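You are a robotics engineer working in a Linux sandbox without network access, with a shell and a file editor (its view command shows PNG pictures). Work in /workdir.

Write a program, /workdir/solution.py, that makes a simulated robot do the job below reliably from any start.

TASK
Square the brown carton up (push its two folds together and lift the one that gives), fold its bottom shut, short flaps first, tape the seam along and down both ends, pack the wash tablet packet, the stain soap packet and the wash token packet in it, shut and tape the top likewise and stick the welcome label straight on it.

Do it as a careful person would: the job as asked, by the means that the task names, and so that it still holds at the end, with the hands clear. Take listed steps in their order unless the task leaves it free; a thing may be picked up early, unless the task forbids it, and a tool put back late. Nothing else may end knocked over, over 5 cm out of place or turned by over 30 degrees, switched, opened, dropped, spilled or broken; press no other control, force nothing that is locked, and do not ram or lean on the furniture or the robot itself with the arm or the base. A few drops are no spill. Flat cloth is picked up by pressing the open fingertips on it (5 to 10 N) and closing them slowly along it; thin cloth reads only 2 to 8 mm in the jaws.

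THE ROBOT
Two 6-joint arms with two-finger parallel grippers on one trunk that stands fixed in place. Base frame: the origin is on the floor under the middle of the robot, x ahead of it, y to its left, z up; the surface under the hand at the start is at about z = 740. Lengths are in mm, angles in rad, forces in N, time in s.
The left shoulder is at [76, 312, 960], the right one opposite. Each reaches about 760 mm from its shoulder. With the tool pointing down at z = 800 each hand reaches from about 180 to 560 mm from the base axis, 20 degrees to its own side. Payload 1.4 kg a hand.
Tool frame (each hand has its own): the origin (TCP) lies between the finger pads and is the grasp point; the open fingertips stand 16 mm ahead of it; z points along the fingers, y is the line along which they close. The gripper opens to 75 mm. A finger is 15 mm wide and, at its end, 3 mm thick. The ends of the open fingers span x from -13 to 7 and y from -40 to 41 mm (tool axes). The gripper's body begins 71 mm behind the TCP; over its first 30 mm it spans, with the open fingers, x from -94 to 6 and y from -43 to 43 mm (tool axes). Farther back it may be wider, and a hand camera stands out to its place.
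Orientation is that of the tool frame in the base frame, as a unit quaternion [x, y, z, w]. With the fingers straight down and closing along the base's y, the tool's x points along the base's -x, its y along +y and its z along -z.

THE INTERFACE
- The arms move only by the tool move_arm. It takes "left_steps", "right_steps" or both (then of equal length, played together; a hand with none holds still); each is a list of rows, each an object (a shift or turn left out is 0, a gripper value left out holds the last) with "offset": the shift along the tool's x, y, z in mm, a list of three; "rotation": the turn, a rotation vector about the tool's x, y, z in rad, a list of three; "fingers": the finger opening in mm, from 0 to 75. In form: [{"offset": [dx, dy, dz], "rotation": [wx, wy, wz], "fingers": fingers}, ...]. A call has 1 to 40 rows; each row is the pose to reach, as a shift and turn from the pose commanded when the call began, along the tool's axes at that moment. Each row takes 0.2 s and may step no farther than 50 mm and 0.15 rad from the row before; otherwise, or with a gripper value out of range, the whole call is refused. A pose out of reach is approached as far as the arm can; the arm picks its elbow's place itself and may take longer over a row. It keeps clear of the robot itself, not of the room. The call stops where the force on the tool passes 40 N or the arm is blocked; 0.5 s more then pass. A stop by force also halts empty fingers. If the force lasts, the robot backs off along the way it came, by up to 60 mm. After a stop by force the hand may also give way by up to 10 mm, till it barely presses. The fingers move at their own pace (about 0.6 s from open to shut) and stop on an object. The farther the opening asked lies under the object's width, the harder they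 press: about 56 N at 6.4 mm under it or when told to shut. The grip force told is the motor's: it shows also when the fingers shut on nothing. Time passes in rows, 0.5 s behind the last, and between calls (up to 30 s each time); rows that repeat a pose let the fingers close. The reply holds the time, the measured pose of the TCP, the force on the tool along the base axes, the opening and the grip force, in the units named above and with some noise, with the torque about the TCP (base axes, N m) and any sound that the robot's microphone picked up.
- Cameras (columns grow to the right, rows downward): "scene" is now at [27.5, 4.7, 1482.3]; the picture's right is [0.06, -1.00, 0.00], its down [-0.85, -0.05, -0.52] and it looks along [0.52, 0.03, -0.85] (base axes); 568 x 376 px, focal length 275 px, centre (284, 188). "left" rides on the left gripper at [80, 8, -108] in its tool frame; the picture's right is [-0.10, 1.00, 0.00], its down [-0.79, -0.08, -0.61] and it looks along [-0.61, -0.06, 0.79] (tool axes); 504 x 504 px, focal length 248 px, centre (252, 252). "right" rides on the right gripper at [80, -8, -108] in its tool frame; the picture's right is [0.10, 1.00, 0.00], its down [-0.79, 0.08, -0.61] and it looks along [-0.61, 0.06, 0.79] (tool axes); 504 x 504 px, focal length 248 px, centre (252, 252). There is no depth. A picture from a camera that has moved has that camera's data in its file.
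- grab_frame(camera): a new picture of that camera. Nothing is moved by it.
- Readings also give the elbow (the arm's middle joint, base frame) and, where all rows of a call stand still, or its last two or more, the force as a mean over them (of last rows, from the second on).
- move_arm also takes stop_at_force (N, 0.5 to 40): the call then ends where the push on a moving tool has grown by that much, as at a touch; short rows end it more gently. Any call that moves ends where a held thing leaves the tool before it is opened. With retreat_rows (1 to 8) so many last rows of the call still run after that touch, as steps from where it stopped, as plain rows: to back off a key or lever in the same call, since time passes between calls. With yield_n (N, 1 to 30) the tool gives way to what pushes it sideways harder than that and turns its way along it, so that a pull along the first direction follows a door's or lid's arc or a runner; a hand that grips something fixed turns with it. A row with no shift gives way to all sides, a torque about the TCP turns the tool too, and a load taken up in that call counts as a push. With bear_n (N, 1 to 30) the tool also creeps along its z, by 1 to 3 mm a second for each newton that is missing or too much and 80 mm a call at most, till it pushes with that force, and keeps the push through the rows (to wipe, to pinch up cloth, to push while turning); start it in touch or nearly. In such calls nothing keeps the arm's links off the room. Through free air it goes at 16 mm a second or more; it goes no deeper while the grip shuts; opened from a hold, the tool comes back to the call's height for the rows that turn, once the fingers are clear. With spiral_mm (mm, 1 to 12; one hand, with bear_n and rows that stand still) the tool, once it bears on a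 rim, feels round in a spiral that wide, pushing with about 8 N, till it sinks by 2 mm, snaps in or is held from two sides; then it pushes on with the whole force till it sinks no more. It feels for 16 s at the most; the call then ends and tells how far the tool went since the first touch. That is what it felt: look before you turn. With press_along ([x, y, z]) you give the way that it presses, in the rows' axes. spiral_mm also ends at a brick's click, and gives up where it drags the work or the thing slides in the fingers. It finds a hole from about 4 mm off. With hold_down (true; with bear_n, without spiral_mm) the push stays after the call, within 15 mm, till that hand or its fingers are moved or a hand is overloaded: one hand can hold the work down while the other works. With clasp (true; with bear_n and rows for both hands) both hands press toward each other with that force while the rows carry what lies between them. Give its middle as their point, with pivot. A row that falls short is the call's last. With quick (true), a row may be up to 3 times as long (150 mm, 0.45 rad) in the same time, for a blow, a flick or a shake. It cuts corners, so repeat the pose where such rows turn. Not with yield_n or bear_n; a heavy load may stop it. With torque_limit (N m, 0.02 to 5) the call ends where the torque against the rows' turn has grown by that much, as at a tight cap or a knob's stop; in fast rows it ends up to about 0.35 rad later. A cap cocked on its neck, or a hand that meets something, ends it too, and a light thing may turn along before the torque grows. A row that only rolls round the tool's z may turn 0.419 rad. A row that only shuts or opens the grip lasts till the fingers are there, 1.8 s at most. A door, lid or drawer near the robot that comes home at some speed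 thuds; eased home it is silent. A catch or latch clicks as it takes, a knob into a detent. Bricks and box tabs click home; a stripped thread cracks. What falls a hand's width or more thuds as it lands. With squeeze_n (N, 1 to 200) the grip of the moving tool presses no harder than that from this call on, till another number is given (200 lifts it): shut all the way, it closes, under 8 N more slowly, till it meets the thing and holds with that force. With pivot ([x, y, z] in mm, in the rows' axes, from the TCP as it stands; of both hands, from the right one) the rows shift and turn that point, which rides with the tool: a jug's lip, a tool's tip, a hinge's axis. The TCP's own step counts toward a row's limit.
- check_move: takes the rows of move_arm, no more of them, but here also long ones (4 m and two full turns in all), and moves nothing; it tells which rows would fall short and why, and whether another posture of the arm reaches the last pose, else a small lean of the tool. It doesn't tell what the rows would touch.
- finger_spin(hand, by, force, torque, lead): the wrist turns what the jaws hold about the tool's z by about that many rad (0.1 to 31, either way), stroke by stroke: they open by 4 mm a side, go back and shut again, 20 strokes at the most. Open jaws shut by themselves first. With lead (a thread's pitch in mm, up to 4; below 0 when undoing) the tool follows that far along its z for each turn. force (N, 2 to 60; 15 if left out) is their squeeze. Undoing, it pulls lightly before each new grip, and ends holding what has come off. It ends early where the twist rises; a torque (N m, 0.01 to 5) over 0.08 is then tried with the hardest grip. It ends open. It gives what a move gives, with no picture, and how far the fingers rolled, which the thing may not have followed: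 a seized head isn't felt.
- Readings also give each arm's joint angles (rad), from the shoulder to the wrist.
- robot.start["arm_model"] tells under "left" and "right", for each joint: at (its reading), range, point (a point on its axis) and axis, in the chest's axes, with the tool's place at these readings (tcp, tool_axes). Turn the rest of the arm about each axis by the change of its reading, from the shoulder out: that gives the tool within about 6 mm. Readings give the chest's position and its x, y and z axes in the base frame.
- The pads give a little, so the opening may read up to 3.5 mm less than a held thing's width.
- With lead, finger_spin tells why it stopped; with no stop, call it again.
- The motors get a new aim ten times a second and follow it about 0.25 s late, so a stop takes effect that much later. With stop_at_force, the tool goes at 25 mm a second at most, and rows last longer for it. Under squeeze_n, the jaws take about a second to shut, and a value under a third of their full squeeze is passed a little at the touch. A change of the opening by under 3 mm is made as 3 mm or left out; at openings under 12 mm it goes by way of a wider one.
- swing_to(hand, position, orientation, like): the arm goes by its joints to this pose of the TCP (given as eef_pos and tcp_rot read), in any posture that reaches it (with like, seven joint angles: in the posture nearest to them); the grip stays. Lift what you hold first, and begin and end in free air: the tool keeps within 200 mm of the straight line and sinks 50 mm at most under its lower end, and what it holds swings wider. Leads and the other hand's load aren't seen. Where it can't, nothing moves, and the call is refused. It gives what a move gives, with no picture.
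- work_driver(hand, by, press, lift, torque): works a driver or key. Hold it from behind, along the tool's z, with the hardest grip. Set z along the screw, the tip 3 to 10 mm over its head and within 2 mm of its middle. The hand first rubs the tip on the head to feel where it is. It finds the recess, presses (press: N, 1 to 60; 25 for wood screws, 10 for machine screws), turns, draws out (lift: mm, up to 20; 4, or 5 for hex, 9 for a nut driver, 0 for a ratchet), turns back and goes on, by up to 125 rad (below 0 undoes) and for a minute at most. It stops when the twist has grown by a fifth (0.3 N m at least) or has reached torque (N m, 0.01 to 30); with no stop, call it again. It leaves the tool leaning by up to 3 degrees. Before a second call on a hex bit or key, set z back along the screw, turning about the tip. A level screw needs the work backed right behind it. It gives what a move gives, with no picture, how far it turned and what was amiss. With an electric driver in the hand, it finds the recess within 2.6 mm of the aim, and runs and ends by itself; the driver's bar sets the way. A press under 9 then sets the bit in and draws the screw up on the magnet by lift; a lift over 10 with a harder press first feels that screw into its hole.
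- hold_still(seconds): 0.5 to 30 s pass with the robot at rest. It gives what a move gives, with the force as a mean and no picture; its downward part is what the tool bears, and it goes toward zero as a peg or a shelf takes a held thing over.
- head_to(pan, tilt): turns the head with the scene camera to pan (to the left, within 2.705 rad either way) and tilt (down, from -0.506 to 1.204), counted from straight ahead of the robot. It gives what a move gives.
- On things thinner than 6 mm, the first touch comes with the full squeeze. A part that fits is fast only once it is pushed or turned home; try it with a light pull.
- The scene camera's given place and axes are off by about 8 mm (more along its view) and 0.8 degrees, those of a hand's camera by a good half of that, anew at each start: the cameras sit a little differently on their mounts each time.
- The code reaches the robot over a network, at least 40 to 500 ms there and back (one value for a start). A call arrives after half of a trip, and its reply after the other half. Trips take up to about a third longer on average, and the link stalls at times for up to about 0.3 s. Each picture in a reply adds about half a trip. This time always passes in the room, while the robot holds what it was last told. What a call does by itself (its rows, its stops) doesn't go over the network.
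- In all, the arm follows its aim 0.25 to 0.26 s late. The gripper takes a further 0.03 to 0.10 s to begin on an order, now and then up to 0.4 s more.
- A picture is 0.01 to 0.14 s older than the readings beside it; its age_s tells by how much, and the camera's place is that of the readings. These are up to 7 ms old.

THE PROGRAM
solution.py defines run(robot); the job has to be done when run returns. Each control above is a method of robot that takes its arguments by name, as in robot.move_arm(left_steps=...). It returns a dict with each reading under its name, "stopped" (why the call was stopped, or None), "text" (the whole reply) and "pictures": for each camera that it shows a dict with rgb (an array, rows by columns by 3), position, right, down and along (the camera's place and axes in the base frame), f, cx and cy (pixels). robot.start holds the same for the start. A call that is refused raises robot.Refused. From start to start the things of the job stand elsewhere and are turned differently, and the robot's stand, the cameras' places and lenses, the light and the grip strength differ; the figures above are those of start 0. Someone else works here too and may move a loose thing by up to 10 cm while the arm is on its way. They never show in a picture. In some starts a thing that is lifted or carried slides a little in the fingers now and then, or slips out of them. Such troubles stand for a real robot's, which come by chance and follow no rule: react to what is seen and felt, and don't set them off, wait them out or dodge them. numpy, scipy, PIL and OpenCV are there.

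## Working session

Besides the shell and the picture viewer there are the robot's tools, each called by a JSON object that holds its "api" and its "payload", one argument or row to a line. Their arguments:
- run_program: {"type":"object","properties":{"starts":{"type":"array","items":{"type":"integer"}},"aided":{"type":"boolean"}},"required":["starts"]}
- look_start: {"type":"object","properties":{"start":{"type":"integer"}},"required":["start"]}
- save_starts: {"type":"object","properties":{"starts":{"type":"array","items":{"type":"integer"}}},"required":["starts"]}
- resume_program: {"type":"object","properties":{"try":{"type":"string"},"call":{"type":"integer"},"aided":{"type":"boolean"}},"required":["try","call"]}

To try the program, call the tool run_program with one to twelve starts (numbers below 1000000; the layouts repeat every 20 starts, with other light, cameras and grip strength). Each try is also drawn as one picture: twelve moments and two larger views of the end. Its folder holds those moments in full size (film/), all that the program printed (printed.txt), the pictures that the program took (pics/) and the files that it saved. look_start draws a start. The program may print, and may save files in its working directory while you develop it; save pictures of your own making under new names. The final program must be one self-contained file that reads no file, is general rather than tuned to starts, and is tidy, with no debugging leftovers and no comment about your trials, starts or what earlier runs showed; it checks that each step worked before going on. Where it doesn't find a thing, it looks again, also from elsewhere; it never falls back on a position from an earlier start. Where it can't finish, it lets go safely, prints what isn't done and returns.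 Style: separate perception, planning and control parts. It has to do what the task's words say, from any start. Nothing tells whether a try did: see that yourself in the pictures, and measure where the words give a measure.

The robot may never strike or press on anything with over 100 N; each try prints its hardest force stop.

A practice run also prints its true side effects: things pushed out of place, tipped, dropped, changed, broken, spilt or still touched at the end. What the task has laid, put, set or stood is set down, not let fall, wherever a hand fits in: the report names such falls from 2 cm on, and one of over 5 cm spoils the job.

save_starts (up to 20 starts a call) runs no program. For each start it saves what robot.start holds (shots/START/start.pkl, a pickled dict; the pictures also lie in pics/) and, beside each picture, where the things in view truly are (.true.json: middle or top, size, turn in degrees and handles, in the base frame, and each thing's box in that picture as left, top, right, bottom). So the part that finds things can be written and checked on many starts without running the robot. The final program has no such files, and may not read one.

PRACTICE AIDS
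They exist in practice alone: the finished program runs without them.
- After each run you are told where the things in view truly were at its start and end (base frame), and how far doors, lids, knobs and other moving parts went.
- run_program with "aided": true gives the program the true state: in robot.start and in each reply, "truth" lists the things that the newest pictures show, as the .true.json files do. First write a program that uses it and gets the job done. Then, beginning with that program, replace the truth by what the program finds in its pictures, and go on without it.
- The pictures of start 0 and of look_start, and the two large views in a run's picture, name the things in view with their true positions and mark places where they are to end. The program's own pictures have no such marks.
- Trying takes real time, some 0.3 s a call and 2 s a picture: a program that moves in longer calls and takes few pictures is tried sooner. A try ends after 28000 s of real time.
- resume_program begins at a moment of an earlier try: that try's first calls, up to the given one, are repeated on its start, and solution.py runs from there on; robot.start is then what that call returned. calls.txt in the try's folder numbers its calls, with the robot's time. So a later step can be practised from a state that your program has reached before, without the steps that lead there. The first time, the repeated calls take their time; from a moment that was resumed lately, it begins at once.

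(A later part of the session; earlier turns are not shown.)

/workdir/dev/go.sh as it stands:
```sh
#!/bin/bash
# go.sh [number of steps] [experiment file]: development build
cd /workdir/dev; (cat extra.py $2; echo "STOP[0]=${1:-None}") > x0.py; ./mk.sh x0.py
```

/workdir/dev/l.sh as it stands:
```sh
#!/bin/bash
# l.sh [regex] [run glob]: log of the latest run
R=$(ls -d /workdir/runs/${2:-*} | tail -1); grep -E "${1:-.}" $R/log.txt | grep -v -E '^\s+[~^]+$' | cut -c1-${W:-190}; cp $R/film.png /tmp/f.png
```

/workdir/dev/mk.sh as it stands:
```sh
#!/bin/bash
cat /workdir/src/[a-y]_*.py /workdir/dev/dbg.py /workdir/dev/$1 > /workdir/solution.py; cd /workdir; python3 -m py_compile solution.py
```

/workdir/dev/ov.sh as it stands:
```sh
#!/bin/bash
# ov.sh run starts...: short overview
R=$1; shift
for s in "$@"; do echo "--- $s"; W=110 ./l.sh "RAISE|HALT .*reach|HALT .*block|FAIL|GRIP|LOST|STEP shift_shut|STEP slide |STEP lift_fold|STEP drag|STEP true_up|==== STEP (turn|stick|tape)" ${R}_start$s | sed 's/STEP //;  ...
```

```bash
cd /workdir/dev; ./go.sh; tail -5 ../solution.py
```

```text
    job.eyes.stand_back(rest_pose); job.control.view()
    for a,t,f in((job.right,[-110,0,-40],[-.6,.8,.5]),(job.right,[-110,0,-40],[-.8,.2,.8]),(job.left,[110,0,-40],[.6,-.7,.4])):
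        try: peek(job,a,t,f,220)
        except Trouble as e: log('peek',e)
STOP[0]=None
```

{"api": "run_program", "payload": {
  "starts": [78,79,84],
  "aided": true
}}

```text
start 78: the program ran to its end; ended at 102 s after 69 calls; force stops 0; side effects: none; picture: runs/117_start78/film.png
truly, at the start (base frame, mm): brown carton middle [416.0, 54.0, 742.0], turned -64.0 degrees; wash tablet packet middle [472.0, 404.0, 758.0], turned 29.0 degrees; brown carton inside top [376.0, 35.0, 818.0], turned -64.0 degrees; stain soap packet middle [348.0, 387.0, 755.0], turned -90.0 degrees; wash token packet middle [355.0, 242.0, 755.0], turned 94.0 degrees; welcome label middle [584.0, -263.0, 815.0], turned -73.0 degrees; brown carton front bottom flap middle [336.0, 15.0, 742.0], turned to 0.0 degrees (shut 90.0, open 0.0); brown carton left bottom flap middle [324.0, 49.0, 748.0], turned to 0.0 degrees (shut 90.0, open 0.0); brown carton back bottom flap middle [402.0, -119.0, 751.0], turned to 0.0 degrees (shut 90.0, open 0.0); brown carton left wall middle [401.0, 86.0, 748.0], turned to 2.0 degrees (shut 90.0, open 0.0); brown carton back wall middle [481.0, -81.0, 751.0], turned to 178.0 degrees (shut 90.0, open 0.0); brown carton left top flap middle [477.0, 123.0, 748.0], turned to 0.0 degrees (shut 90.0, open 0.0); brown carton front top flap middle [496.0, 93.0, 742.0], turned to 0.0 degrees (shut 90.0, open 0.0); brown carton back top flap middle [561.0, -42.0, 751.0], turned to 0.0 degrees (shut 90.0, open 0.0)
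truly, at the end (base frame, mm): brown carton middle [416.0, 54.0, 742.0], turned -64.0 degrees; wash tablet packet middle [472.0, 404.0, 758.0], turned 29.0 degrees; brown carton inside top [376.0, 35.0, 818.0], turned -64.0 degrees; stain soap packet middle [348.0, 387.0, 755.0], turned -90.0 degrees; wash token packet middle [355.0, 242.0, 755.0], turned 94.0 degrees; welcome label middle [584.0, -263.0, 815.0], turned -73.0 degrees; red tape gun middle [522.0, -475.0, 769.0], turned -26.0 degrees; label feeder middle [608.0, -255.0, 777.0], turned -73.0 degrees
truly, parts that move: brown carton front bottom flap turns from 90 (shut) to 0 (open) degrees: 0 at the start, 0 to 0 on the way, 0 at the end; brown carton left bottom flap turns from 90 (shut) to 0 (open) degrees: 0 at the start, 0 to 0 on the way, 0 at the end; brown carton back bottom flap turns from 90 (shut) to 0 (open) degrees: 0 at the start, 0 to 0 on the way, 0 at the end; brown carton left wall turns from 90 (shut) to 0 (open) degrees: 2 at the start, 2 to 2 on the way, 2 at the end; brown carton back wall turns from 90 (shut) to 0 (open) degrees: 178 at the start, 178 to 178 on the way, 178 at the end; brown carton left top flap turns from 90 (shut) to 0 (open) degrees: 0 at the start, 0 to 0 on the way, 0 at the end; brown carton front top flap turns from 90 (shut) to 0 (open) degrees: 0 at the start, 0 to 0 on the way, 0 at the end; brown carton back top flap turns from 90 (shut) to 0 (open) degrees: 0 at the start, 0 to 0 on the way, 0 at the end
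Trouble (make room): _upd() takes 3 positional arguments but 4 were given.
Trouble (make room): _upd() takes 3 positional arguments but 4 were given.
Trouble (make room): _upd() takes 3 positional arguments but 4 were given.
Trouble (make room): _upd() takes 3 positional arguments but 4 were given.
Trouble (make room): _upd() takes 3 positional arguments but 4 were given.
Not done: make room

start 79: the program ran to its end; ended at 128 s after 69 calls; force stops 0; side effects: none; picture: runs/117_start79/film.png
truly, at the start (base frame, mm): brown carton middle [286.0, 103.0, 742.0], turned -73.0 degrees; wash tablet packet middle [508.0, 314.0, 758.0], turned -95.0 degrees; brown carton inside top [243.0, 90.0, 818.0], turned -73.0 degrees; stain soap packet middle [339.0, 452.0, 755.0], turned 150.0 degrees; wash token packet middle [400.0, 327.0, 755.0], turned -4.0 degrees; welcome label middle [490.0, -211.0, 815.0], turned -100.0 degrees; brown carton back wall middle [330.0, -40.0, 751.0], turned to 178.0 degrees (shut 90.0, open 0.0); brown carton back bottom flap middle [246.0, -66.0, 751.0], turned to 0.0 degrees (shut 90.0, open 0.0); brown carton front bottom flap middle [201.0, 77.0, 742.0], turned to 0.0 degrees (shut 90.0, open 0.0); brown carton left wall middle [276.0, 137.0, 748.0], turned to 2.0 degrees (shut 90.0, open 0.0); brown carton left bottom flap middle [194.0, 112.0, 748.0], turned to 0.0 degrees (shut 90.0, open 0.0); brown carton back top flap middle [415.0, -13.0, 751.0], turned to 0.0 degrees (shut 90.0, open 0.0); brown carton front top flap middle [371.0, 130.0, 742.0], turned to 0.0 degrees (shut 90.0, open 0.0); brown carton left top flap middle [357.0, 162.0, 748.0], turned to 0.0 degrees (shut 90.0, open 0.0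); label feeder middle [515.0, -216.0, 777.0], turned -100.0 degrees; leaflet middle [684.0, 102.0, 873.0], turned -88.0 degrees
truly, at the end (base frame, mm): wash tablet packet middle [508.0, 314.0, 758.0], turned -95.0 degrees; brown carton inside top [243.0, 90.0, 818.0], turned -73.0 degrees; stain soap packet middle [339.0, 452.0, 755.0], turned 150.0 degrees; wash token packet middle [400.0, 327.0, 755.0], turned -4.0 degrees; welcome label middle [490.0, -211.0, 815.0], turned -100.0 degrees; red tape gun middle [353.0, -408.0, 769.0], turned 13.0 degrees; label feeder middle [515.0, -216.0, 777.0], turned -100.0 degrees; brown carton left top flap middle [357.0, 162.0, 748.0], turned to 0.0 degrees (shut 90.0, open 0.0)
truly, parts that move: brown carton back wall turns from 90 (shut) to 0 (open) degrees: 178 at the start, 178 to 178 on the way, 178 at the end; brown carton back bottom flap turns from 90 (shut) to 0 (open) degrees: 0 at the start, 0 to 0 on the way, 0 at the end; brown carton front bottom flap turns from 90 (shut) to 0 (open) degrees: 0 at the start, 0 to 0 on the way, 0 at the end; brown carton left wall turns from 90 (shut) to 0 (open) degrees: 2 at the start, 2 to 2 on the way, 2 at the end; brown carton left bottom flap turns from 90 (shut) to 0 (open) degrees: 0 at the start, 0 to 0 on the way, 0 at the end; brown carton back top flap turns from 90 (shut) to 0 (open) degrees: 0 at the start, 0 to 0 on the way, 0 at the end; brown carton front top flap turns from 90 (shut) to 0 (open) degrees: 0 at the start, 0 to 0 on the way, 0 at the end; brown carton left top flap turns from 90 (shut) to 0 (open) degrees: 0 at the start, 0 to 0 on the way, 0 at the end
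Trouble (make room): _upd() takes 3 positional arguments but 4 were given.
Trouble (make room): _upd() takes 3 positional arguments but 4 were given.
Trouble (make room): _upd() takes 3 positional arguments but 4 were given.
Trouble (make room): _upd() takes 3 positional arguments but 4 were given.
Trouble (make room): _upd() takes 3 positional arguments but 4 were given.
Not done: make room

start 84: the program ran to its end; ended at 131 s after 69 calls; force stops 0; side effects: none; picture: runs/117_start84/film.png
truly, at the start (base frame, mm): wash tablet packet middle [298.0, 231.0, 758.0], turned -72.0 degrees; brown carton inside top [280.0, 4.0, 818.0], turned -108.0 degrees; stain soap packet middle [359.0, 350.0, 755.0], turned 21.0 degrees; wash token packet middle [541.0, 126.0, 755.0], turned -7.0 degrees; welcome label middle [517.0, -298.0, 815.0], turned -104.0 degrees; brown carton back wall middle [276.0, -153.0, 751.0], turned to 178.0 degrees (shut 90.0, open 0.0); brown carton front bottom flap middle [238.0, 17.0, 742.0], turned to 0.0 degrees (shut 90.0, open 0.0); brown carton left wall middle [333.0, 23.0, 748.0], turned to 2.0 degrees (shut 90.0, open 0.0); brown carton back bottom flap middle [191.0, -125.0, 751.0], turned to 0.0 degrees (shut 90.0, open 0.0); brown carton left bottom flap middle [252.0, 50.0, 748.0], turned to 0.0 degrees (shut 90.0, open 0.0); brown carton front top flap middle [407.0, -38.0, 742.0], turned to 0.0 degrees (shut 90.0, open 0.0); brown carton back top flap middle [360.0, -180.0, 751.0], turned to 0.0 degrees (shut 90.0, open 0.0); brown carton left top flap middle [414.0, -3.0, 748.0], turned to 0.0 degrees (shut 90.0, open 0.0); label feeder middle [542.0, -305.0, 777.0], turned -104.0 degrees
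truly, at the end (base frame, mm): brown carton middle [322.0, -10.0, 742.0], turned -108.0 degrees; wash tablet packet middle [298.0, 231.0, 758.0], turned -72.0 degrees; brown carton inside top [280.0, 4.0, 818.0], turned -108.0 degrees; stain soap packet middle [359.0, 350.0, 755.0], turned 21.0 degrees; wash token packet middle [541.0, 126.0, 755.0], turned -7.0 degrees; welcome label middle [517.0, -298.0, 815.0], turned -104.0 degrees; red tape gun middle [348.0, -518.0, 769.0], turned 2.0 degrees; label feeder middle [542.0, -305.0, 777.0], turned -104.0 degrees; brown carton back top flap middle [360.0, -180.0, 751.0], turned to 0.0 degrees (shut 90.0, open 0.0)
truly, parts that move: brown carton back wall turns from 90 (shut) to 0 (open) degrees: 178 at the start, 178 to 178 on the way, 178 at the end; brown carton front bottom flap turns from 90 (shut) to 0 (open) degrees: 0 at the start, 0 to 0 on the way, 0 at the end; brown carton left wall turns from 90 (shut) to 0 (open) degrees: 2 at the start, 2 to 2 on the way, 2 at the end; brown carton back bottom flap turns from 90 (shut) to 0 (open) degrees: 0 at the start, 0 to 0 on the way, 0 at the end; brown carton left bottom flap turns from 90 (shut) to 0 (open) degrees: 0 at the start, 0 to 0 on the way, 0 at the end; brown carton front top flap turns from 90 (shut) to 0 (open) degrees: 0 at the start, 0 to 0 on the way, 0 at the end; brown carton back top flap turns from 90 (shut) to 0 (open) degrees: 0 at the start, 0 to 0 on the way, 0 at the end; brown carton left top flap turns from 90 (shut) to 0 (open) degrees: 0 at the start, 0 to 0 on the way, 0 at the end
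Trouble (make room): _upd() takes 3 positional arguments but 4 were given.
Trouble (make room): _upd() takes 3 positional arguments but 4 were given.
Trouble (make room): _upd() takes 3 positional arguments but 4 were given.
Trouble (make room): _upd() takes 3 positional arguments but 4 were given.
Trouble (make room): _upd() takes 3 positional arguments but 4 were given.
Not done: make room
```

```bash
cd /workdir; ls runs | tail -4; ls -la solution.py solution_116.py; cmp solution_116.py runs/116_start78/solution.py && echo "solution_116.py = the file tried in run 116"; grep -c "_upd" solution_116.py; grep -n -A4 "def _upd" dev/dbg.py; grep -n "drag_packet\|glance" dev/dbg.py dev/extra.py
```

```text
116_start89
117_start78
117_start79
117_start84
-rw-r--r-- 1 agent agent 168305 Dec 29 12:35 solution.py
-rw-r--r-- 1 agent agent 156114 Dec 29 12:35 solution_116.py
solution_116.py = the file tried in run 116
0
107:def _upd(s,thing,views):
108-    ok=_update(s,thing,views); t=s.control.robot.fresh(); P=s.scene.poses.get(thing); out=['SEE #%d'%CALLS[0],thing.name,'%.2f'%STATE['mark'],xyy(P) if ok else 'LOST']
109-    if thing is s.carton:
110-        out.append((thing.shape/DEG).round().astype(int)); T,W,fl=carton_from_truth(t,thing.shape[0]/DEG)
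111-        if T is not None: out+=['err',perr(P,T,np.pi) if ok else xyy(T),'z%.0f'%T[2,3],'W%.0f'%W,flaps(fl)]
dev/dbg.py:158:for n in 'slide lift_fold tip_up clasp park drag_packet carry_low hold_flaps_down lay_strip put_back lower_in lay_label smooth_label recover'.split(): _stepped(n,0)
```

```bash
cd /workdir/dev; sed -i 's/def _upd(s,thing,views):/def _upd(s,thing,views,*a):/; s/ok=_update(s,thing,views);/ok=_update(s,thing,views,*a);/' dbg.py; sed -n 107,108p dbg.py | cut -c1-90; ./go.sh && echo built
```

```text
def _upd(s,thing,views,*a):
    ok=_update(s,thing,views,*a); t=s.control.robot.fresh(); P=s.scene.poses.get(thing); o
built
```

{"api": "run_program", "payload": {
  "starts": [78,79,84],
  "aided": true
}}

```text
start 78: the program ran to its end; ended at 1225 s after 766 calls; force stops 0; side effects: none; picture: runs/118_start78/film.png
truly, at the start (base frame, mm): brown carton middle [416.0, 54.0, 742.0], turned -64.0 degrees; wash tablet packet middle [472.0, 404.0, 758.0], turned 29.0 degrees; brown carton inside top [376.0, 35.0, 818.0], turned -64.0 degrees; stain soap packet middle [348.0, 387.0, 755.0], turned -90.0 degrees; wash token packet middle [355.0, 242.0, 755.0], turned 94.0 degrees; welcome label middle [584.0, -263.0, 815.0], turned -73.0 degrees; brown carton front bottom flap middle [336.0, 15.0, 742.0], turned to 0.0 degrees (shut 90.0, open 0.0); brown carton left bottom flap middle [324.0, 49.0, 748.0], turned to 0.0 degrees (shut 90.0, open 0.0); brown carton back bottom flap middle [402.0, -119.0, 751.0], turned to 0.0 degrees (shut 90.0, open 0.0); brown carton left wall middle [401.0, 86.0, 748.0], turned to 2.0 degrees (shut 90.0, open 0.0); brown carton back wall middle [481.0, -81.0, 751.0], turned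 to 178.0 degrees (shut 90.0, open 0.0); brown carton left top flap middle [477.0, 123.0, 748.0], turned to 0.0 degrees (shut 90.0, open 0.0); brown carton front top flap middle [496.0, 93.0, 742.0], turned to 0.0 degrees (shut 90.0, open 0.0); brown carton back top flap middle [561.0, -42.0, 751.0], turned to 0.0 degrees (shut 90.0, open 0.0)
truly, at the end (base frame, mm): brown carton middle [383.0, 25.0, 792.0], turned 179.0 degrees; welcome label middle [380.0, 135.0, 845.0], turned -92.0 degrees; red tape gun middle [520.0, -476.0, 769.0], turned -26.0 degrees; brown carton back top flap middle [379.0, 140.0, 843.0], turned to 90.4 degrees (shut 90.0, open 0.0); brown carton back wall middle [380.0, 179.0, 792.0], turned to 92.6 degrees (shut 90.0, open 0.0); brown carton right top flap middle [308.0, 105.0, 836.0], turned to 95.3 degrees (shut 90.0, open 0.0)
truly, parts that move: brown carton front bottom flap turns from 90 (shut) to 0 (open) degrees: 0 at the start, 0 to 90.5 on the way, 90.1 at the end; brown carton left bottom flap turns from 90 (shut) to 0 (open) degrees: 0 at the start, 0 to 170.5 on the way, 89.7 at the end; brown carton back bottom flap turns from 90 (shut) to 0 (open) degrees: 0 at the start, -3.7 to 90.6 on the way, 90.1 at the end; brown carton left wall turns from 90 (shut) to 0 (open) degrees: 2 at the start, 2 to 135 on the way, 87.4 at the end; brown carton back wall turns from 90 (shut) to 0 (open) degrees: 178 at the start, 45 to 178 on the way, 92.6 at the end; brown carton left top flap turns from 90 (shut) to 0 (open) degrees: 0 at the start, 0 to 164.2 on the way, 92.9 at the end; brown carton front top flap turns from 90 (shut) to 0 (open) degrees: 0 at the start, -2.8 to 90.4 on the way, 90.3 at the end; brown carton back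 top flap turns from 90 (shut) to 0 (open) degrees: 0 at the start, -2.6 to 90.5 on the way, 90.4 at the end
Done.

start 79: the program ran to its end; ended at 1445 s after 805 calls; force stops 0; side effects: none; picture: runs/118_start79/film.png
truly, at the start (base frame, mm): brown carton middle [286.0, 103.0, 742.0], turned -73.0 degrees; wash tablet packet middle [508.0, 314.0, 758.0], turned -95.0 degrees; brown carton inside top [243.0, 90.0, 818.0], turned -73.0 degrees; stain soap packet middle [339.0, 452.0, 755.0], turned 150.0 degrees; wash token packet middle [400.0, 327.0, 755.0], turned -4.0 degrees; welcome label middle [490.0, -211.0, 815.0], turned -100.0 degrees; brown carton back wall middle [330.0, -40.0, 751.0], turned to 178.0 degrees (shut 90.0, open 0.0); brown carton back bottom flap middle [246.0, -66.0, 751.0], turned to 0.0 degrees (shut 90.0, open 0.0); brown carton front bottom flap middle [201.0, 77.0, 742.0], turned to 0.0 degrees (shut 90.0, open 0.0); brown carton left wall middle [276.0, 137.0, 748.0], turned to 2.0 degrees (shut 90.0, open 0.0); brown carton left bottom flap middle [194.0, 112.0, 748.0], turned to 0.0 degrees (shut 90.0, open 0.0); brown carton back top flap middle [415.0, -13.0, 751.0], turned to 0.0 degrees (shut 90.0, open 0.0); brown carton front top flap middle [371.0, 130.0, 742.0], turned to 0.0 degrees (shut 90.0, open 0.0); brown carton left top flap middle [357.0, 162.0, 748.0], turned to 0.0 degrees (shut 90.0, open 0.0); label feeder middle [515.0, -216.0, 777.0], turned -100.0 degrees; leaflet middle [684.0, 102.0, 873.0], turned -88.0 degrees
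truly, at the end (base frame, mm): welcome label middle [398.0, 34.0, 845.0], turned -91.0 degrees; red tape gun middle [350.0, -410.0, 769.0], turned 13.0 degrees; label feeder middle [515.0, -216.0, 777.0], turned -100.0 degrees; brown carton back top flap middle [401.0, 103.0, 843.0], turned to 90.4 degrees (shut 90.0, open 0.0); brown carton back wall middle [402.0, 141.0, 792.0], turned to 92.6 degrees (shut 90.0, open 0.0)
truly, parts that move: brown carton back wall turns from 90 (shut) to 0 (open) degrees: 178 at the start, 45 to 178 on the way, 92.6 at the end; brown carton back bottom flap turns from 90 (shut) to 0 (open) degrees: 0 at the start, -2.8 to 90.5 on the way, 90 at the end; brown carton front bottom flap turns from 90 (shut) to 0 (open) degrees: 0 at the start, 0 to 90.5 on the way, 90 at the end; brown carton left wall turns from 90 (shut) to 0 (open) degrees: 2 at the start, 2 to 135 on the way, 87.4 at the end; brown carton left bottom flap turns from 90 (shut) to 0 (open) degrees: 0 at the start, -0.2 to 169.9 on the way, 89.7 at the end; brown carton back top flap turns from 90 (shut) to 0 (open) degrees: 0 at the start, -2.5 to 90.5 on the way, 90.4 at the end; brown carton front top flap turns from 90 (shut) to 0 (open) degrees: 0 at the start, -1.6 to 90.4 on the way, 90.3 at the end; brown carton left top flap turns from 90 (shut) to 0 (open) degrees: 0 at the start, 0 to 166.3 on the way, 95.2 at the end
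Done.

start 84: the program ran to its end; ended at 1480 s after 802 calls; force stops 0; side effects: none; picture: runs/118_start84/film.png
truly, at the start (base frame, mm): wash tablet packet middle [298.0, 231.0, 758.0], turned -72.0 degrees; brown carton inside top [280.0, 4.0, 818.0], turned -108.0 degrees; stain soap packet middle [359.0, 350.0, 755.0], turned 21.0 degrees; wash token packet middle [541.0, 126.0, 755.0], turned -7.0 degrees; welcome label middle [517.0, -298.0, 815.0], turned -104.0 degrees; brown carton back wall middle [276.0, -153.0, 751.0], turned to 178.0 degrees (shut 90.0, open 0.0); brown carton front bottom flap middle [238.0, 17.0, 742.0], turned to 0.0 degrees (shut 90.0, open 0.0); brown carton left wall middle [333.0, 23.0, 748.0], turned to 2.0 degrees (shut 90.0, open 0.0); brown carton back bottom flap middle [191.0, -125.0, 751.0], turned to 0.0 degrees (shut 90.0, open 0.0); brown carton left bottom flap middle [252.0, 50.0, 748.0], turned to 0.0 degrees (shut 90.0, open 0.0); brown carton front top flap middle [407.0, -38.0, 742.0], turned to 0.0 degrees (shut 90.0, open 0.0); brown carton back top flap middle [360.0, -180.0, 751.0], turned to 0.0 degrees (shut 90.0, open 0.0); brown carton left top flap middle [414.0, -3.0, 748.0], turned to 0.0 degrees (shut 90.0, open 0.0); label feeder middle [542.0, -305.0, 777.0], turned -104.0 degrees
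truly, at the end (base frame, mm): brown carton middle [397.0, 138.0, 792.0], turned 0.0 degrees; welcome label middle [398.0, 34.0, 845.0], turned -90.0 degrees; red tape gun middle [345.0, -518.0, 769.0], turned 2.0 degrees; label feeder middle [542.0, -305.0, 777.0], turned -104.0 degrees; brown carton front top flap middle [398.0, 99.0, 843.0], turned to 90.4 degrees (shut 90.0, open 0.0)
truly, parts that move: brown carton back wall turns from 90 (shut) to 0 (open) degrees: 178 at the start, 45 to 178 on the way, 92.6 at the end; brown carton front bottom flap turns from 90 (shut) to 0 (open) degrees: 0 at the start, 0 to 90.5 on the way, 90 at the end; brown carton left wall turns from 90 (shut) to 0 (open) degrees: 2 at the start, 2 to 135 on the way, 87.4 at the end; brown carton back bottom flap turns from 90 (shut) to 0 (open) degrees: 0 at the start, -3.4 to 90.5 on the way, 90 at the end; brown carton left bottom flap turns from 90 (shut) to 0 (open) degrees: 0 at the start, -0.7 to 168.7 on the way, 89.7 at the end; brown carton front top flap turns from 90 (shut) to 0 (open) degrees: 0 at the start, -2.4 to 90.5 on the way, 90.4 at the end; brown carton back top flap turns from 90 (shut) to 0 (open) degrees: 0 at the start, -2 to 90.4 on the way, 90.3 at the end; brown carton left top flap turns from 90 (shut) to 0 (open) degrees: 0 at the start, -0.4 to 169.3 on the way, 95.7 at the end
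Done.
```

```bash
cd /workdir/dev; C=700 ./ov.sh 118 78 79 84; W=175 ./l.sh "." 118_start79 | sed -n '/==== STEP turn the carton/,/==== STEP pack/p' | grep -E "SEE|STEP|RAISE|HALT|STANCE" | head -30
```

```text
--- 78
slide lift_fold true_up =tape the bottom G 0.3 tilt 90.9 true 90 =turn the carton over shift_shut shift_shut =tape the top G 0.1 tilt 90.7 true 89 =stick the label on slide 
--- 79
slide lift_fold true_up =tape the bottom G -0.1 tilt 90.7 true 90 =turn the carton over shift_shut shift_shut shift_shut =tape the top G 0.0 tilt 89.9 true 89 =stick the label on slide 
--- 84
slide lift_fold true_up =tape the bottom G 0.1 tilt 90.3 true 89 =turn the carton over shift_shut shift_shut shift_shut =tape the top G -0.7 tilt 89.7 true 90 =stick the label on slide 
==== STEP turn the carton over #371
STANCE on flaps [90. 90. 90. 90. 90.] [387  35 -18] (array([396.1,  34.5, 866.5]), np.float64(-1.0))
STEP shift_shut 
STEP clasp 
SEE #380 carton 1.58 [389  35 -17] [90 90 90 90 90] err [-7.5  0.2 -0.5] z866 W87 BB=90 FB=90 LB=96 RB=95
SEE #391 carton 1.64 [343 -16  -9] [90 90 90 90 90] err [-6.8  1.6  0.5] z866 W87 BB=90 FB=90 LB=96 RB=95
STEP shift_shut 
STEP clasp 
SEE #397 carton 1.66 [343 -16  -8] [90 90 90 90 90] err [-6.7  1.7  1.5] z866 W87 BB=90 FB=90 LB=96 RB=95
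SEE #408 carton 1.69 [339 -13  -8] [90 90 90 90 90] err [-5.9  1.9  1.6] z867 W87 BB=90 FB=90 LB=96
STEP shift_shut 
STEP clasp 
SEE #414 carton 1.68 [339 -13  -8] [90 90 90 90 90] err [-6.2  2.   1.7] z867 W87 BB=90 FB=90 LB=96
SEE #425 carton 1.70 [340 -13 -10] [90 90 90 90 90] err [-5.9  2.1  1.2] z867 W87 BB=90 FB=90 LB=96
STEP clasp  
SEE #431 carton 1.66 [340 -17 -11] [90 90 90 90 90] err [-5.9 -1.7  0.4] z866 W87 BB=90 FB=90 LB=96
STANCE on bottom [87. -0.  4. -0.  1.] [346 -22 -13] (array([352.4, -21.4, 792.2]), np.float64(1.0))
==== STEP pack the wash tablet packet #447
```

```bash
cd /workdir/dev; python3 tidy.py; cmp ../solution.py ../solution_116.py && echo identical
```

```text
3052 lines; left long:
identical
```

{"api": "run_program", "payload": {
  "starts": [90,91,92,93,94,95,96,97,98,99,100,101]
}}

```text
start 90: the program ran to its end; ended at 1516 s after 853 calls; force stops 1, the hardest at 40 N; side effects: none; picture: runs/119_start90/film.png
truly, at the start (base frame, mm): brown carton middle [495.0, -30.0, 742.0], turned -90.0 degrees; wash tablet packet middle [522.0, 213.0, 758.0], turned -114.0 degrees; brown carton inside top [450.0, -30.0, 818.0], turned -90.0 degrees; stain soap packet middle [630.0, 168.0, 755.0], turned 88.0 degrees; wash token packet middle [678.0, 66.0, 755.0], turned 59.0 degrees; welcome label middle [590.0, -385.0, 815.0], turned -90.0 degrees; brown carton back bottom flap middle [406.0, -180.0, 751.0], turned to 0.0 degrees (shut 90.0, open 0.0); brown carton back wall middle [495.0, -180.0, 751.0], turned to 178.0 degrees (shut 90.0, open 0.0); brown carton front bottom flap middle [406.0, -30.0, 742.0], turned to 0.0 degrees (shut 90.0, open 0.0); brown carton left bottom flap middle [410.0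, 5.0, 748.0], turned to 0.0 degrees (shut 90.0, open 0.0); brown carton left wall middle [495.0, 5.0, 748.0], turned to 2.0 degrees (shut 90.0, open 0.0); brown carton back top flap middle [584.0, -180.0, 751.0], turned to 0.0 degrees (shut 90.0, open 0.0); brown carton front top flap middle [584.0, -30.0, 742.0], turned to 0.0 degrees (shut 90.0, open 0.0); brown carton left top flap middle [580.0, 5.0, 748.0], turned to 0.0 degrees (shut 90.0, open 0.0); label feeder middle [616.0, -385.0, 777.0], turned -90.0 degrees; red tape gun middle [504.0, -538.0, 769.0], turned -2.0 degrees
truly, at the end (base frame, mm): brown carton middle [425.0, 150.0, 792.0], turned 11.0 degrees; welcome label middle [433.0, 108.0, 845.0], turned -79.0 degrees; red tape gun middle [503.0, -539.0, 769.0], turned -2.0 degrees; brown carton front top flap middle [432.0, 113.0, 843.0], turned to 90.4 degrees (shut 90.0, open 0.0); label feeder middle [616.0, -385.0, 777.0], turned -90.0 degrees
truly, parts that move: brown carton back bottom flap turns from 90 (shut) to 0 (open) degrees: 0 at the start, -3.6 to 90.5 on the way, 90 at the end; brown carton back wall turns from 90 (shut) to 0 (open) degrees: 178 at the start, 45 to 178 on the way, 92.6 at the end; brown carton front bottom flap turns from 90 (shut) to 0 (open) degrees: 0 at the start, 0 to 90.4 on the way, 90 at the end; brown carton left bottom flap turns from 90 (shut) to 0 (open) degrees: 0 at the start, -0.8 to 161.4 on the way, 89.9 at the end; brown carton left wall turns from 90 (shut) to 0 (open) degrees: 2 at the start, 2 to 135 on the way, 87.4 at the end; brown carton back top flap turns from 90 (shut) to 0 (open) degrees: 0 at the start, -1.8 to 90.4 on the way, 90.3 at the end; brown carton front top flap turns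 from 90 (shut) to 0 (open) degrees: 0 at the start, -2 to 90.5 on the way, 90.4 at the end; brown carton left top flap turns from 90 (shut) to 0 (open) degrees: 0 at the start, 0 to 167.5 on the way, 95.9 at the end
Trouble (tape the bottom): a move ended early: stopped in row 10 (right hand): the held thing left the tool; the commanded pose is now the measured one.
Trouble (stick the label on): a move ended early: stopped in row 5 (left hand): the force on the tool passed its limit at 40 N (the readings are from after the stop); the commanded pose is now the measured one.
Done.

start 91: the program ran to its end; ended at 1248 s after 765 calls; force stops 0; side effects: none; picture: runs/119_start91/film.png
truly, at the start (base frame, mm): brown carton middle [404.0, 8.0, 742.0], turned -83.0 degrees; wash tablet packet middle [559.0, 221.0, 758.0], turned -11.0 degrees; brown carton inside top [360.0, 2.0, 818.0], turned -83.0 degrees; stain soap packet middle [412.0, 208.0, 755.0], turned 120.0 degrees; wash token packet middle [583.0, 114.0, 755.0], turned -42.0 degrees; welcome label middle [376.0, -319.0, 815.0], turned -84.0 degrees; brown carton back bottom flap middle [335.0, -152.0, 751.0], turned to 0.0 degrees (shut 90.0, open 0.0); brown carton back wall middle [423.0, -141.0, 751.0], turned to 178.0 degrees (shut 90.0, open 0.0); brown carton front bottom flap middle [316.0, -4.0, 742.0], turned to 0.0 degrees (shut 90.0, open 0.0); brown carton left bottom flap middle [316.0, 32.0, 748.0], turned to 0.0 degrees (shut 90.0, open 0.0); brown carton left wall middle [400.0, 42.0, 748.0], turned to 2.0 degrees (shut 90.0, open 0.0); label feeder middle [402.0, -316.0, 777.0], turned -84.0 degrees; brown carton back top flap middle [512.0, -130.0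, 751.0], turned to 0.0 degrees (shut 90.0, open 0.0); brown carton left top flap middle [484.0, 53.0, 748.0], turned to 0.0 degrees (shut 90.0, open 0.0); brown carton front top flap middle [492.0, 19.0, 742.0], turned to 0.0 degrees (shut 90.0, open 0.0); leaflet middle [757.0, 56.0, 873.0], turned -96.0 degrees
truly, at the end (base frame, mm): brown carton middle [395.0, 164.0, 792.0], turned 26.0 degrees; welcome label middle [444.0, 64.0, 845.0], turned -64.0 degrees; label feeder middle [402.0, -316.0, 777.0], turned -84.0 degrees; red tape gun middle [498.0, -513.0, 769.0], turned 2.0 degrees; brown carton front top flap middle [411.0, 130.0, 843.0], turned to 90.3 degrees (shut 90.0, open 0.0); brown carton right top flap middle [498.0, 127.0, 838.0], turned to 91.2 degrees (shut 90.0, open 0.0)
truly, parts that move: brown carton back bottom flap turns from 90 (shut) to 0 (open) degrees: 0 at the start, -2 to 90.5 on the way, 90 at the end; brown carton back wall turns from 90 (shut) to 0 (open) degrees: 178 at the start, 45 to 178 on the way, 92.6 at the end; brown carton front bottom flap turns from 90 (shut) to 0 (open) degrees: 0 at the start, 0 to 90.5 on the way, 90.1 at the end; brown carton left bottom flap turns from 90 (shut) to 0 (open) degrees: 0 at the start, -0.1 to 165.9 on the way, 89.9 at the end; brown carton left wall turns from 90 (shut) to 0 (open) degrees: 2 at the start, 2 to 135 on the way, 87.4 at the end; brown carton back top flap turns from 90 (shut) to 0 (open) degrees: 0 at the start, -2.6 to 90.3 on the way, 90.2 at the end; brown carton left top flap turns from 90 (shut) to 0 (open) degrees: 0 at the start, 0 to 165.2 on the way, 94.8 at the end; brown carton front top flap turns from 90 (shut) to 0 (open) degrees: 0 at the start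, -2.5 to 90.5 on the way, 90.3 at the end
Done.

start 92: the program ran to its end; ended at 925 s after 568 calls; force stops 0; side effects: none; picture: runs/119_start92/film.png
truly, at the start (base frame, mm): wash tablet packet middle [461.0, 400.0, 758.0], turned -92.0 degrees; brown carton inside top [381.0, 189.0, 818.0], turned -101.0 degrees; stain soap packet middle [345.0, 424.0, 755.0], turned 143.0 degrees; wash token packet middle [207.0, 299.0, 755.0], turned 116.0 degrees; welcome label middle [547.0, -224.0, 815.0], turned -82.0 degrees; brown carton back bottom flap middle [308.0, 50.0, 751.0], turned to 0.0 degrees (shut 90.0, open 0.0); brown carton left bottom flap middle [348.0, 231.0, 748.0], turned to 0.0 degrees (shut 90.0, open 0.0); brown carton back wall middle [395.0, 33.0, 751.0], turned to 178.0 degrees (shut 90.0, open 0.0); brown carton front bottom flap middle [338.0, 197.0, 742.0], turned to 0.0 degrees (shut 90.0, open 0.0); brown carton left wall middle [432.0, 214.0, 748.0], turned to 2.0 degrees (shut 90.0, open 0.0); brown carton back top flap middle [482.0, 15.0, 751.0], turned to 0.0 degrees (shut 90.0, open 0.0); brown carton left top flap middle [515.0, 197.0, 748.0], turned to 0.0 degrees (shut 90.0, open 0.0); brown carton front top flap middle [512.0, 162.0, 742.0], turned to 0.0 degrees (shut 90.0, open 0.0); leaflet middle [676.0, 176.0, 873.0], turned -105.0 degrees; label feeder middle [573.0, -220.0, 777.0], turned -82.0 degrees
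truly, at the end (base frame, mm): brown carton middle [239.0, 112.0, 792.0], turned 90.0 degrees; wash tablet packet middle [277.0, 109.0, 765.0], turned 91.0 degrees; brown carton inside top [316.0, 113.0, 748.0], turned 90.0 degrees; stain soap packet middle [348.0, 113.0, 762.0], turned 90.0 degrees; wash token packet middle [191.0, 328.0, 755.0], turned 111.0 degrees; welcome label middle [547.0, -224.0, 815.0], turned -82.0 degrees; brown carton right top flap middle [315.0, 228.0, 877.0], turned to -0.1 degrees (shut 90.0, open 0.0); red tape gun middle [465.0, -425.0, 769.0], turned 52.0 degrees; brown carton back top flap middle [392.0, 120.0, 881.0], turned to 0.1 degrees (shut 90.0, open 0.0); brown carton right wall middle [315.0, 228.0, 792.0], turned to 87.4 degrees (shut 90.0, open 0.0); brown carton front top flap middle [239.0, 112.0, 881.0], turned to 0.5 degrees (shut 90.0, open 0.0); brown carton back wall middle [392.0, 120.0, 792.0], turned to 92.6 degrees (shut 90.0, open 0.0); brown carton right bottom flap middle [317.0, 190.0, 746.0], turned to 90.0 degrees (shut 90.0, open 0.0); label feeder middle [573.0, -220.0, 777.0], turned -82.0 degrees
truly, parts that move: brown carton back bottom flap turns from 90 (shut) to 0 (open) degrees: 0 at the start, -3.2 to 90.4 on the way, 90.3 at the end; brown carton left bottom flap turns from 90 (shut) to 0 (open) degrees: 0 at the start, 0 to 167.7 on the way, 90 at the end; brown carton back wall turns from 90 (shut) to 0 (open) degrees: 178 at the start, 48.8 to 178 on the way, 92.6 at the end; brown carton front bottom flap turns from 90 (shut) to 0 (open) degrees: 0 at the start, 0 to 90.5 on the way, 90.3 at the end; brown carton left wall turns from 90 (shut) to 0 (open) degrees: 2 at the start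, 2 to 131.2 on the way, 87.4 at the end; brown carton back top flap turns from 90 (shut) to 0 (open) degrees: 0 at the start, -2 to 5.7 on the way, 0.1 at the end; brown carton left top flap turns from 90 (shut) to 0 (open) degrees: 0 at the start, 0 to 2.8 on the way, 0.4 at the end; brown carton front top flap turns from 90 (shut) to 0 (open) degrees: 0 at the start, -2.6 to 3.4 on the way, 0.5 at the end
Trouble (square the carton up): a move ended early: right hand out of reach, approached as far as the arm can: row 1 (row 1: the arm would meet the robot's body; short by 6.0 mm and 0.035 rad).
Trouble (pack the wash token packet): the wash token packet was missed.
Trouble (pack the wash token packet): too many indices for array: array is 1-dimensional, but 2 were indexed.
Trouble (pack the wash token packet): too many indices for array: array is 1-dimensional, but 2 were indexed.
Trouble (pack the wash token packet): too many indices for array: array is 1-dimensional, but 2 were indexed.
Trouble (pack the wash token packet): too many indices for array: array is 1-dimensional, but 2 were indexed.
Not done: pack the wash token packet, fold the top shut, tape the top, put the tape gun back, stick the label on.

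start 93: the program ran to its end; ended at 1257 s after 741 calls; force stops 0; side effects: none; picture: runs/119_start93/film.png
truly, at the start (base frame, mm): brown carton middle [449.0, -8.0, 742.0], turned -124.0 degrees; wash tablet packet middle [501.0, 210.0, 758.0], turned 169.0 degrees; brown carton inside top [412.0, 18.0, 818.0], turned -124.0 degrees; stain soap packet middle [384.0, 290.0, 755.0], turned 44.0 degrees; wash token packet middle [620.0, 72.0, 755.0], turned -12.0 degrees; welcome label middle [617.0, -336.0, 815.0], turned -84.0 degrees; brown carton back bottom flap middle [291.0, -82.0, 751.0], turned to 0.0 degrees (shut 90.0, open 0.0); brown carton back wall middle [365.0, -131.0, 751.0], turned to 178.0 degrees (shut 90.0, open 0.0); brown carton back top flap middle [438.0, -181.0, 751.0], turned to 0.0 degrees (shut 90.0, open 0.0); brown carton front bottom flap middle [375.0, 42.0, 742.0], turned to 0.0 degrees (shut 90.0, open 0.0); brown carton left bottom flap middle [398.0, 69.0, 748.0], turned to 0.0 degrees (shut 90.0, open 0.0); brown carton left wall middle [469.0, 21.0, 748.0], turned to 2.0 degrees (shut 90.0, open 0.0); brown carton front top flap middle [522.0, -58.0, 742.0], turned to 0.0 degrees (shut 90.0, open 0.0); brown carton left top flap middle [539.0, -26.0, 748.0], turned to 0.0 degrees (shut 90.0, open 0.0); label feeder middle [643.0, -333.0, 777.0], turned -84.0 degrees
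truly, at the end (base frame, mm): welcome label middle [387.0, 85.0, 845.0], turned -90.0 degrees; red tape gun middle [460.0, -538.0, 769.0], turned -9.0 degrees; brown carton back top flap middle [386.0, 88.0, 843.0], turned to 90.4 degrees (shut 90.0, open 0.0); brown carton back wall middle [386.0, 126.0, 792.0], turned to 92.6 degrees (shut 90.0, open 0.0)
truly, parts that move: brown carton back bottom flap turns from 90 (shut) to 0 (open) degrees: 0 at the start, -4.1 to 90.4 on the way, 90 at the end; brown carton back wall turns from 90 (shut) to 0 (open) degrees: 178 at the start, 46.1 to 178 on the way, 92.6 at the end; brown carton back top flap turns from 90 (shut) to 0 (open) degrees: 0 at the start, -1.8 to 90.5 on the way, 90.4 at the end; brown carton front bottom flap turns from 90 (shut) to 0 (open) degrees: 0 at the start, 0 to 90.3 on the way, 90 at the end; brown carton left bottom flap turns from 90 (shut) to 0 (open) degrees: 0 at the start, -0.8 to 162.7 on the way, 89.7 at the end; brown carton left wall turns from 90 (shut) to 0 (open) degrees: 2 at the start, 2 to 133.9 on the way, 87.4 at the end; brown carton front top flap turns from 90 (shut) to 0 (open) degrees: 0 at the start, -2.6 to 90.4 on the way, 90.2 at the end; brown carton left top flap turns from 90 (shut) to 0 (open) degrees: 0 at the start, -0.4 to 165.5 on the way, 93.6 at the end
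Done.

start 94: the program ran to its end; ended at 796 s after 453 calls; force stops 0; side effects: none; picture: runs/119_start94/film.png
truly, at the start (base frame, mm): brown carton middle [347.0, -61.0, 742.0], turned -85.0 degrees; wash tablet packet middle [373.0, 198.0, 758.0], turned 111.0 degrees; brown carton inside top [303.0, -65.0, 818.0], turned -85.0 degrees; stain soap packet middle [559.0, 298.0, 755.0], turned -155.0 degrees; wash token packet middle [264.0, 206.0, 755.0], turned 177.0 degrees; welcome label middle [557.0, -359.0, 815.0], turned -92.0 degrees; brown carton back bottom flap middle [273.0, -219.0, 751.0], turned to 0.0 degrees (shut 90.0, open 0.0); brown carton back wall middle [361.0, -210.0, 751.0], turned to 178.0 degrees (shut 90.0, open 0.0); brown carton front bottom flap middle [259.0, -69.0, 742.0], turned to 0.0 degrees (shut 90.0, open 0.0); brown carton left bottom flap middle [259.0, -34.0, 748.0], turned to 0.0 degrees (shut 90.0, open 0.0); brown carton left wall middle [344.0, -26.0, 748.0], turned to 2.0 degrees (shut 90.0, open 0.0); brown carton back top flap middle [450.0, -202.0, 751.0], turned to 0.0 degrees (shut 90.0, open 0.0); brown carton front top flap middle [436.0, -53.0, 742.0], turned to 0.0 degrees (shut 90.0, open 0.0); brown carton left top flap middle [428.0, -18.0, 748.0], turned to 0.0 degrees (shut 90.0, open 0.0); label feeder middle [583.0, -360.0, 777.0], turned -92.0 degrees
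truly, at the end (base frame, mm): brown carton middle [465.0, -79.0, 792.0], turned -177.0 degrees; wash tablet packet middle [385.0, 375.0, 758.0], turned 111.0 degrees; brown carton inside top [461.0, -2.0, 748.0], turned -177.0 degrees; stain soap packet middle [501.0, 374.0, 755.0], turned -155.0 degrees; wash token packet middle [306.0, 296.0, 755.0], turned -178.0 degrees; welcome label middle [557.0, -359.0, 815.0], turned -92.0 degrees; red tape gun middle [452.0, -575.0, 769.0], turned 37.0 degrees; label feeder middle [583.0, -360.0, 777.0], turned -92.0 degrees; brown carton back top flap middle [451.0, 74.0, 881.0], turned to 0.9 degrees (shut 90.0, open 0.0); brown carton front top flap middle [465.0, -79.0, 881.0], turned to 0.6 degrees (shut 90.0, open 0.0)
truly, parts that move: brown carton back bottom flap turns from 90 (shut) to 0 (open) degrees: 0 at the start, -4 to 90.5 on the way, 90.4 at the end; brown carton back wall turns from 90 (shut) to 0 (open) degrees: 178 at the start, 45 to 178 on the way, 92.6 at the end; brown carton front bottom flap turns from 90 (shut) to 0 (open) degrees: 0 at the start, 0 to 90.4 on the way, 90.3 at the end; brown carton left bottom flap turns from 90 (shut) to 0 (open) degrees: 0 at the start, 0 to 166.8 on the way, 92.8 at the end; brown carton left wall turns from 90 (shut) to 0 (open) degrees: 2 at the start, 2 to 135 on the way, 87.4 at the end; brown carton back top flap turns from 90 (shut) to 0 (open) degrees: 0 at the start, -2.8 to 5.7 on the way, 0.9 at the end; brown carton front top flap turns from 90 (shut) to 0 (open) degrees: 0 at the start, -2.5 to 4.8 on the way, 0.6 at the end; brown carton left top flap turns from 90 (shut) to 0 (open) degrees: 0 at the start, 0 to 4.6 on the way, 1.3 at the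 end
Trouble (make room): the wash token packet was missed.
Trouble (turn the carton over): the left hand has no posture for the step.
Trouble (turn the carton over): the left hand has no posture for the step.
Trouble (turn the carton over): the left hand has no posture for the step.
Trouble (turn the carton over): the left hand has no posture for the step.
Trouble (turn the carton over): the left hand has no posture for the step.
Not done: turn the carton over, pack the wash tablet packet, pack the stain soap packet, pack the wash token packet, fold the top shut, tape the top, put the tape gun back, stick the label on.

start 95: the program ran to its end; ended at 1311 s after 780 calls; force stops 0; side effects: none; picture: runs/119_start95/film.png
truly, at the start (base frame, mm): brown carton middle [445.0, -30.0, 742.0], turned -90.0 degrees; wash tablet packet middle [623.0, 130.0, 758.0], turned -13.0 degrees; brown carton inside top [400.0, -30.0, 818.0], turned -90.0 degrees; stain soap packet middle [616.0, 258.0, 755.0], turned 124.0 degrees; wash token packet middle [633.0, 38.0, 755.0], turned -83.0 degrees; welcome label middle [540.0, -385.0, 815.0], turned -90.0 degrees; brown carton back bottom flap middle [356.0, -180.0, 751.0], turned to 0.0 degrees (shut 90.0, open 0.0); brown carton back wall middle [445.0, -180.0, 751.0], turned to 178.0 degrees (shut 90.0, open 0.0); brown carton left bottom flap middle [360.0, 5.0, 748.0], turned to 0.0 degrees (shut 90.0, open 0.0); brown carton front bottom flap middle [356.0, -30.0, 742.0], turned to 0.0 degrees (shut 90.0, open 0.0); brown carton left wall middle [445.0, 5.0, 748.0], turned to 2.0 degrees (shut 90.0, open 0.0); brown carton back top flap middle [534.0, -180.0, 751.0], turned to 0.0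 degrees (shut 90.0, open 0.0); brown carton left top flap middle [530.0, 5.0, 748.0], turned to 0.0 degrees (shut 90.0, open 0.0); label feeder middle [566.0, -385.0, 777.0], turned -90.0 degrees; red tape gun middle [454.0, -538.0, 769.0], turned -2.0 degrees
truly, at the end (base frame, mm): brown carton middle [403.0, -19.0, 792.0], turned 178.0 degrees; welcome label middle [400.0, 93.0, 845.0], turned -92.0 degrees; red tape gun middle [452.0, -538.0, 769.0], turned -2.0 degrees; label feeder middle [566.0, -385.0, 777.0], turned -90.0 degrees; brown carton back top flap middle [400.0, 97.0, 843.0], turned to 90.3 degrees (shut 90.0, open 0.0); brown carton back wall middle [401.0, 135.0, 792.0], turned to 92.6 degrees (shut 90.0, open 0.0)
truly, parts that move: brown carton back bottom flap turns from 90 (shut) to 0 (open) degrees: 0 at the start, -3.6 to 90.5 on the way, 90 at the end; brown carton back wall turns from 90 (shut) to 0 (open) degrees: 178 at the start, 45 to 178 on the way, 92.6 at the end; brown carton left bottom flap turns from 90 (shut) to 0 (open) degrees: 0 at the start, -0.8 to 166.8 on the way, 89.7 at the end; brown carton front bottom flap turns from 90 (shut) to 0 (open) degrees: 0 at the start, 0 to 90.4 on the way, 90 at the end; brown carton left wall turns from 90 (shut) to 0 (open) degrees: 2 at the start, 2 to 135 on the way, 87.4 at the end; brown carton back top flap turns from 90 (shut) to 0 (open) degrees: 0 at the start, -1.8 to 90.4 on the way, 90.3 at the end; brown carton left top flap turns from 90 (shut) to 0 (open) degrees: 0 at the start, 0 to 163.6 on the way, 91.8 at the end; brown carton front top flap turns from 90 (shut) to 0 (open) degrees: 0 at the start, -2.5 to 90.4 on the way, 90.2 at the end
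Done.

start 96: the program ran to its end; ended at 1374 s after 747 calls; force stops 0; side effects: none; picture: runs/119_start96/film.png
truly, at the start (base frame, mm): brown carton middle [388.0, 18.0, 742.0], turned -75.0 degrees; wash tablet packet middle [428.0, 343.0, 758.0], turned -33.0 degrees; brown carton inside top [345.0, 6.0, 818.0], turned -75.0 degrees; stain soap packet middle [345.0, 197.0, 755.0], turned 173.0 degrees; wash token packet middle [576.0, 198.0, 755.0], turned -89.0 degrees; welcome label middle [452.0, -306.0, 815.0], turned -97.0 degrees; brown carton left bottom flap middle [297.0, 29.0, 748.0], turned to 0.0 degrees (shut 90.0, open 0.0); brown carton left wall middle [379.0, 52.0, 748.0], turned to 2.0 degrees (shut 90.0, open 0.0); brown carton back bottom flap middle [341.0, -150.0, 751.0], turned to 0.0 degrees (shut 90.0, open 0.0); brown carton front bottom flap middle [302.0, -5.0, 742.0], turned to 0.0 degrees (shut 90.0, open 0.0); brown carton left top flap middle [461.0, 74.0, 748.0], turned to 0.0 degrees (shut 90.0, open 0.0); brown carton back wall middle [427.0, -127.0, 751.0], turned to 178.0 degrees (shut 90.0, open 0.0); brown carton front top flap middle [474.0, 41.0, 742.0], turned to 0.0 degrees (shut 90.0, open 0.0); brown carton back top flap middle [513.0, -104.0, 751.0], turned to 0.0 degrees (shut 90.0, open 0.0); label feeder middle [478.0, -309.0, 777.0], turned -97.0 degrees
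truly, at the end (base frame, mm): brown carton middle [387.0, 167.0, 792.0], turned 11.0 degrees; welcome label middle [397.0, 127.0, 845.0], turned -80.0 degrees; label feeder middle [478.0, -309.0, 777.0], turned -97.0 degrees; red tape gun middle [447.0, -512.0, 769.0], turned -24.0 degrees; brown carton front top flap middle [395.0, 129.0, 843.0], turned to 90.4 degrees (shut 90.0, open 0.0); brown carton left top flap middle [332.0, 80.0, 835.0], turned to 96.4 degrees (shut 90.0, open 0.0)
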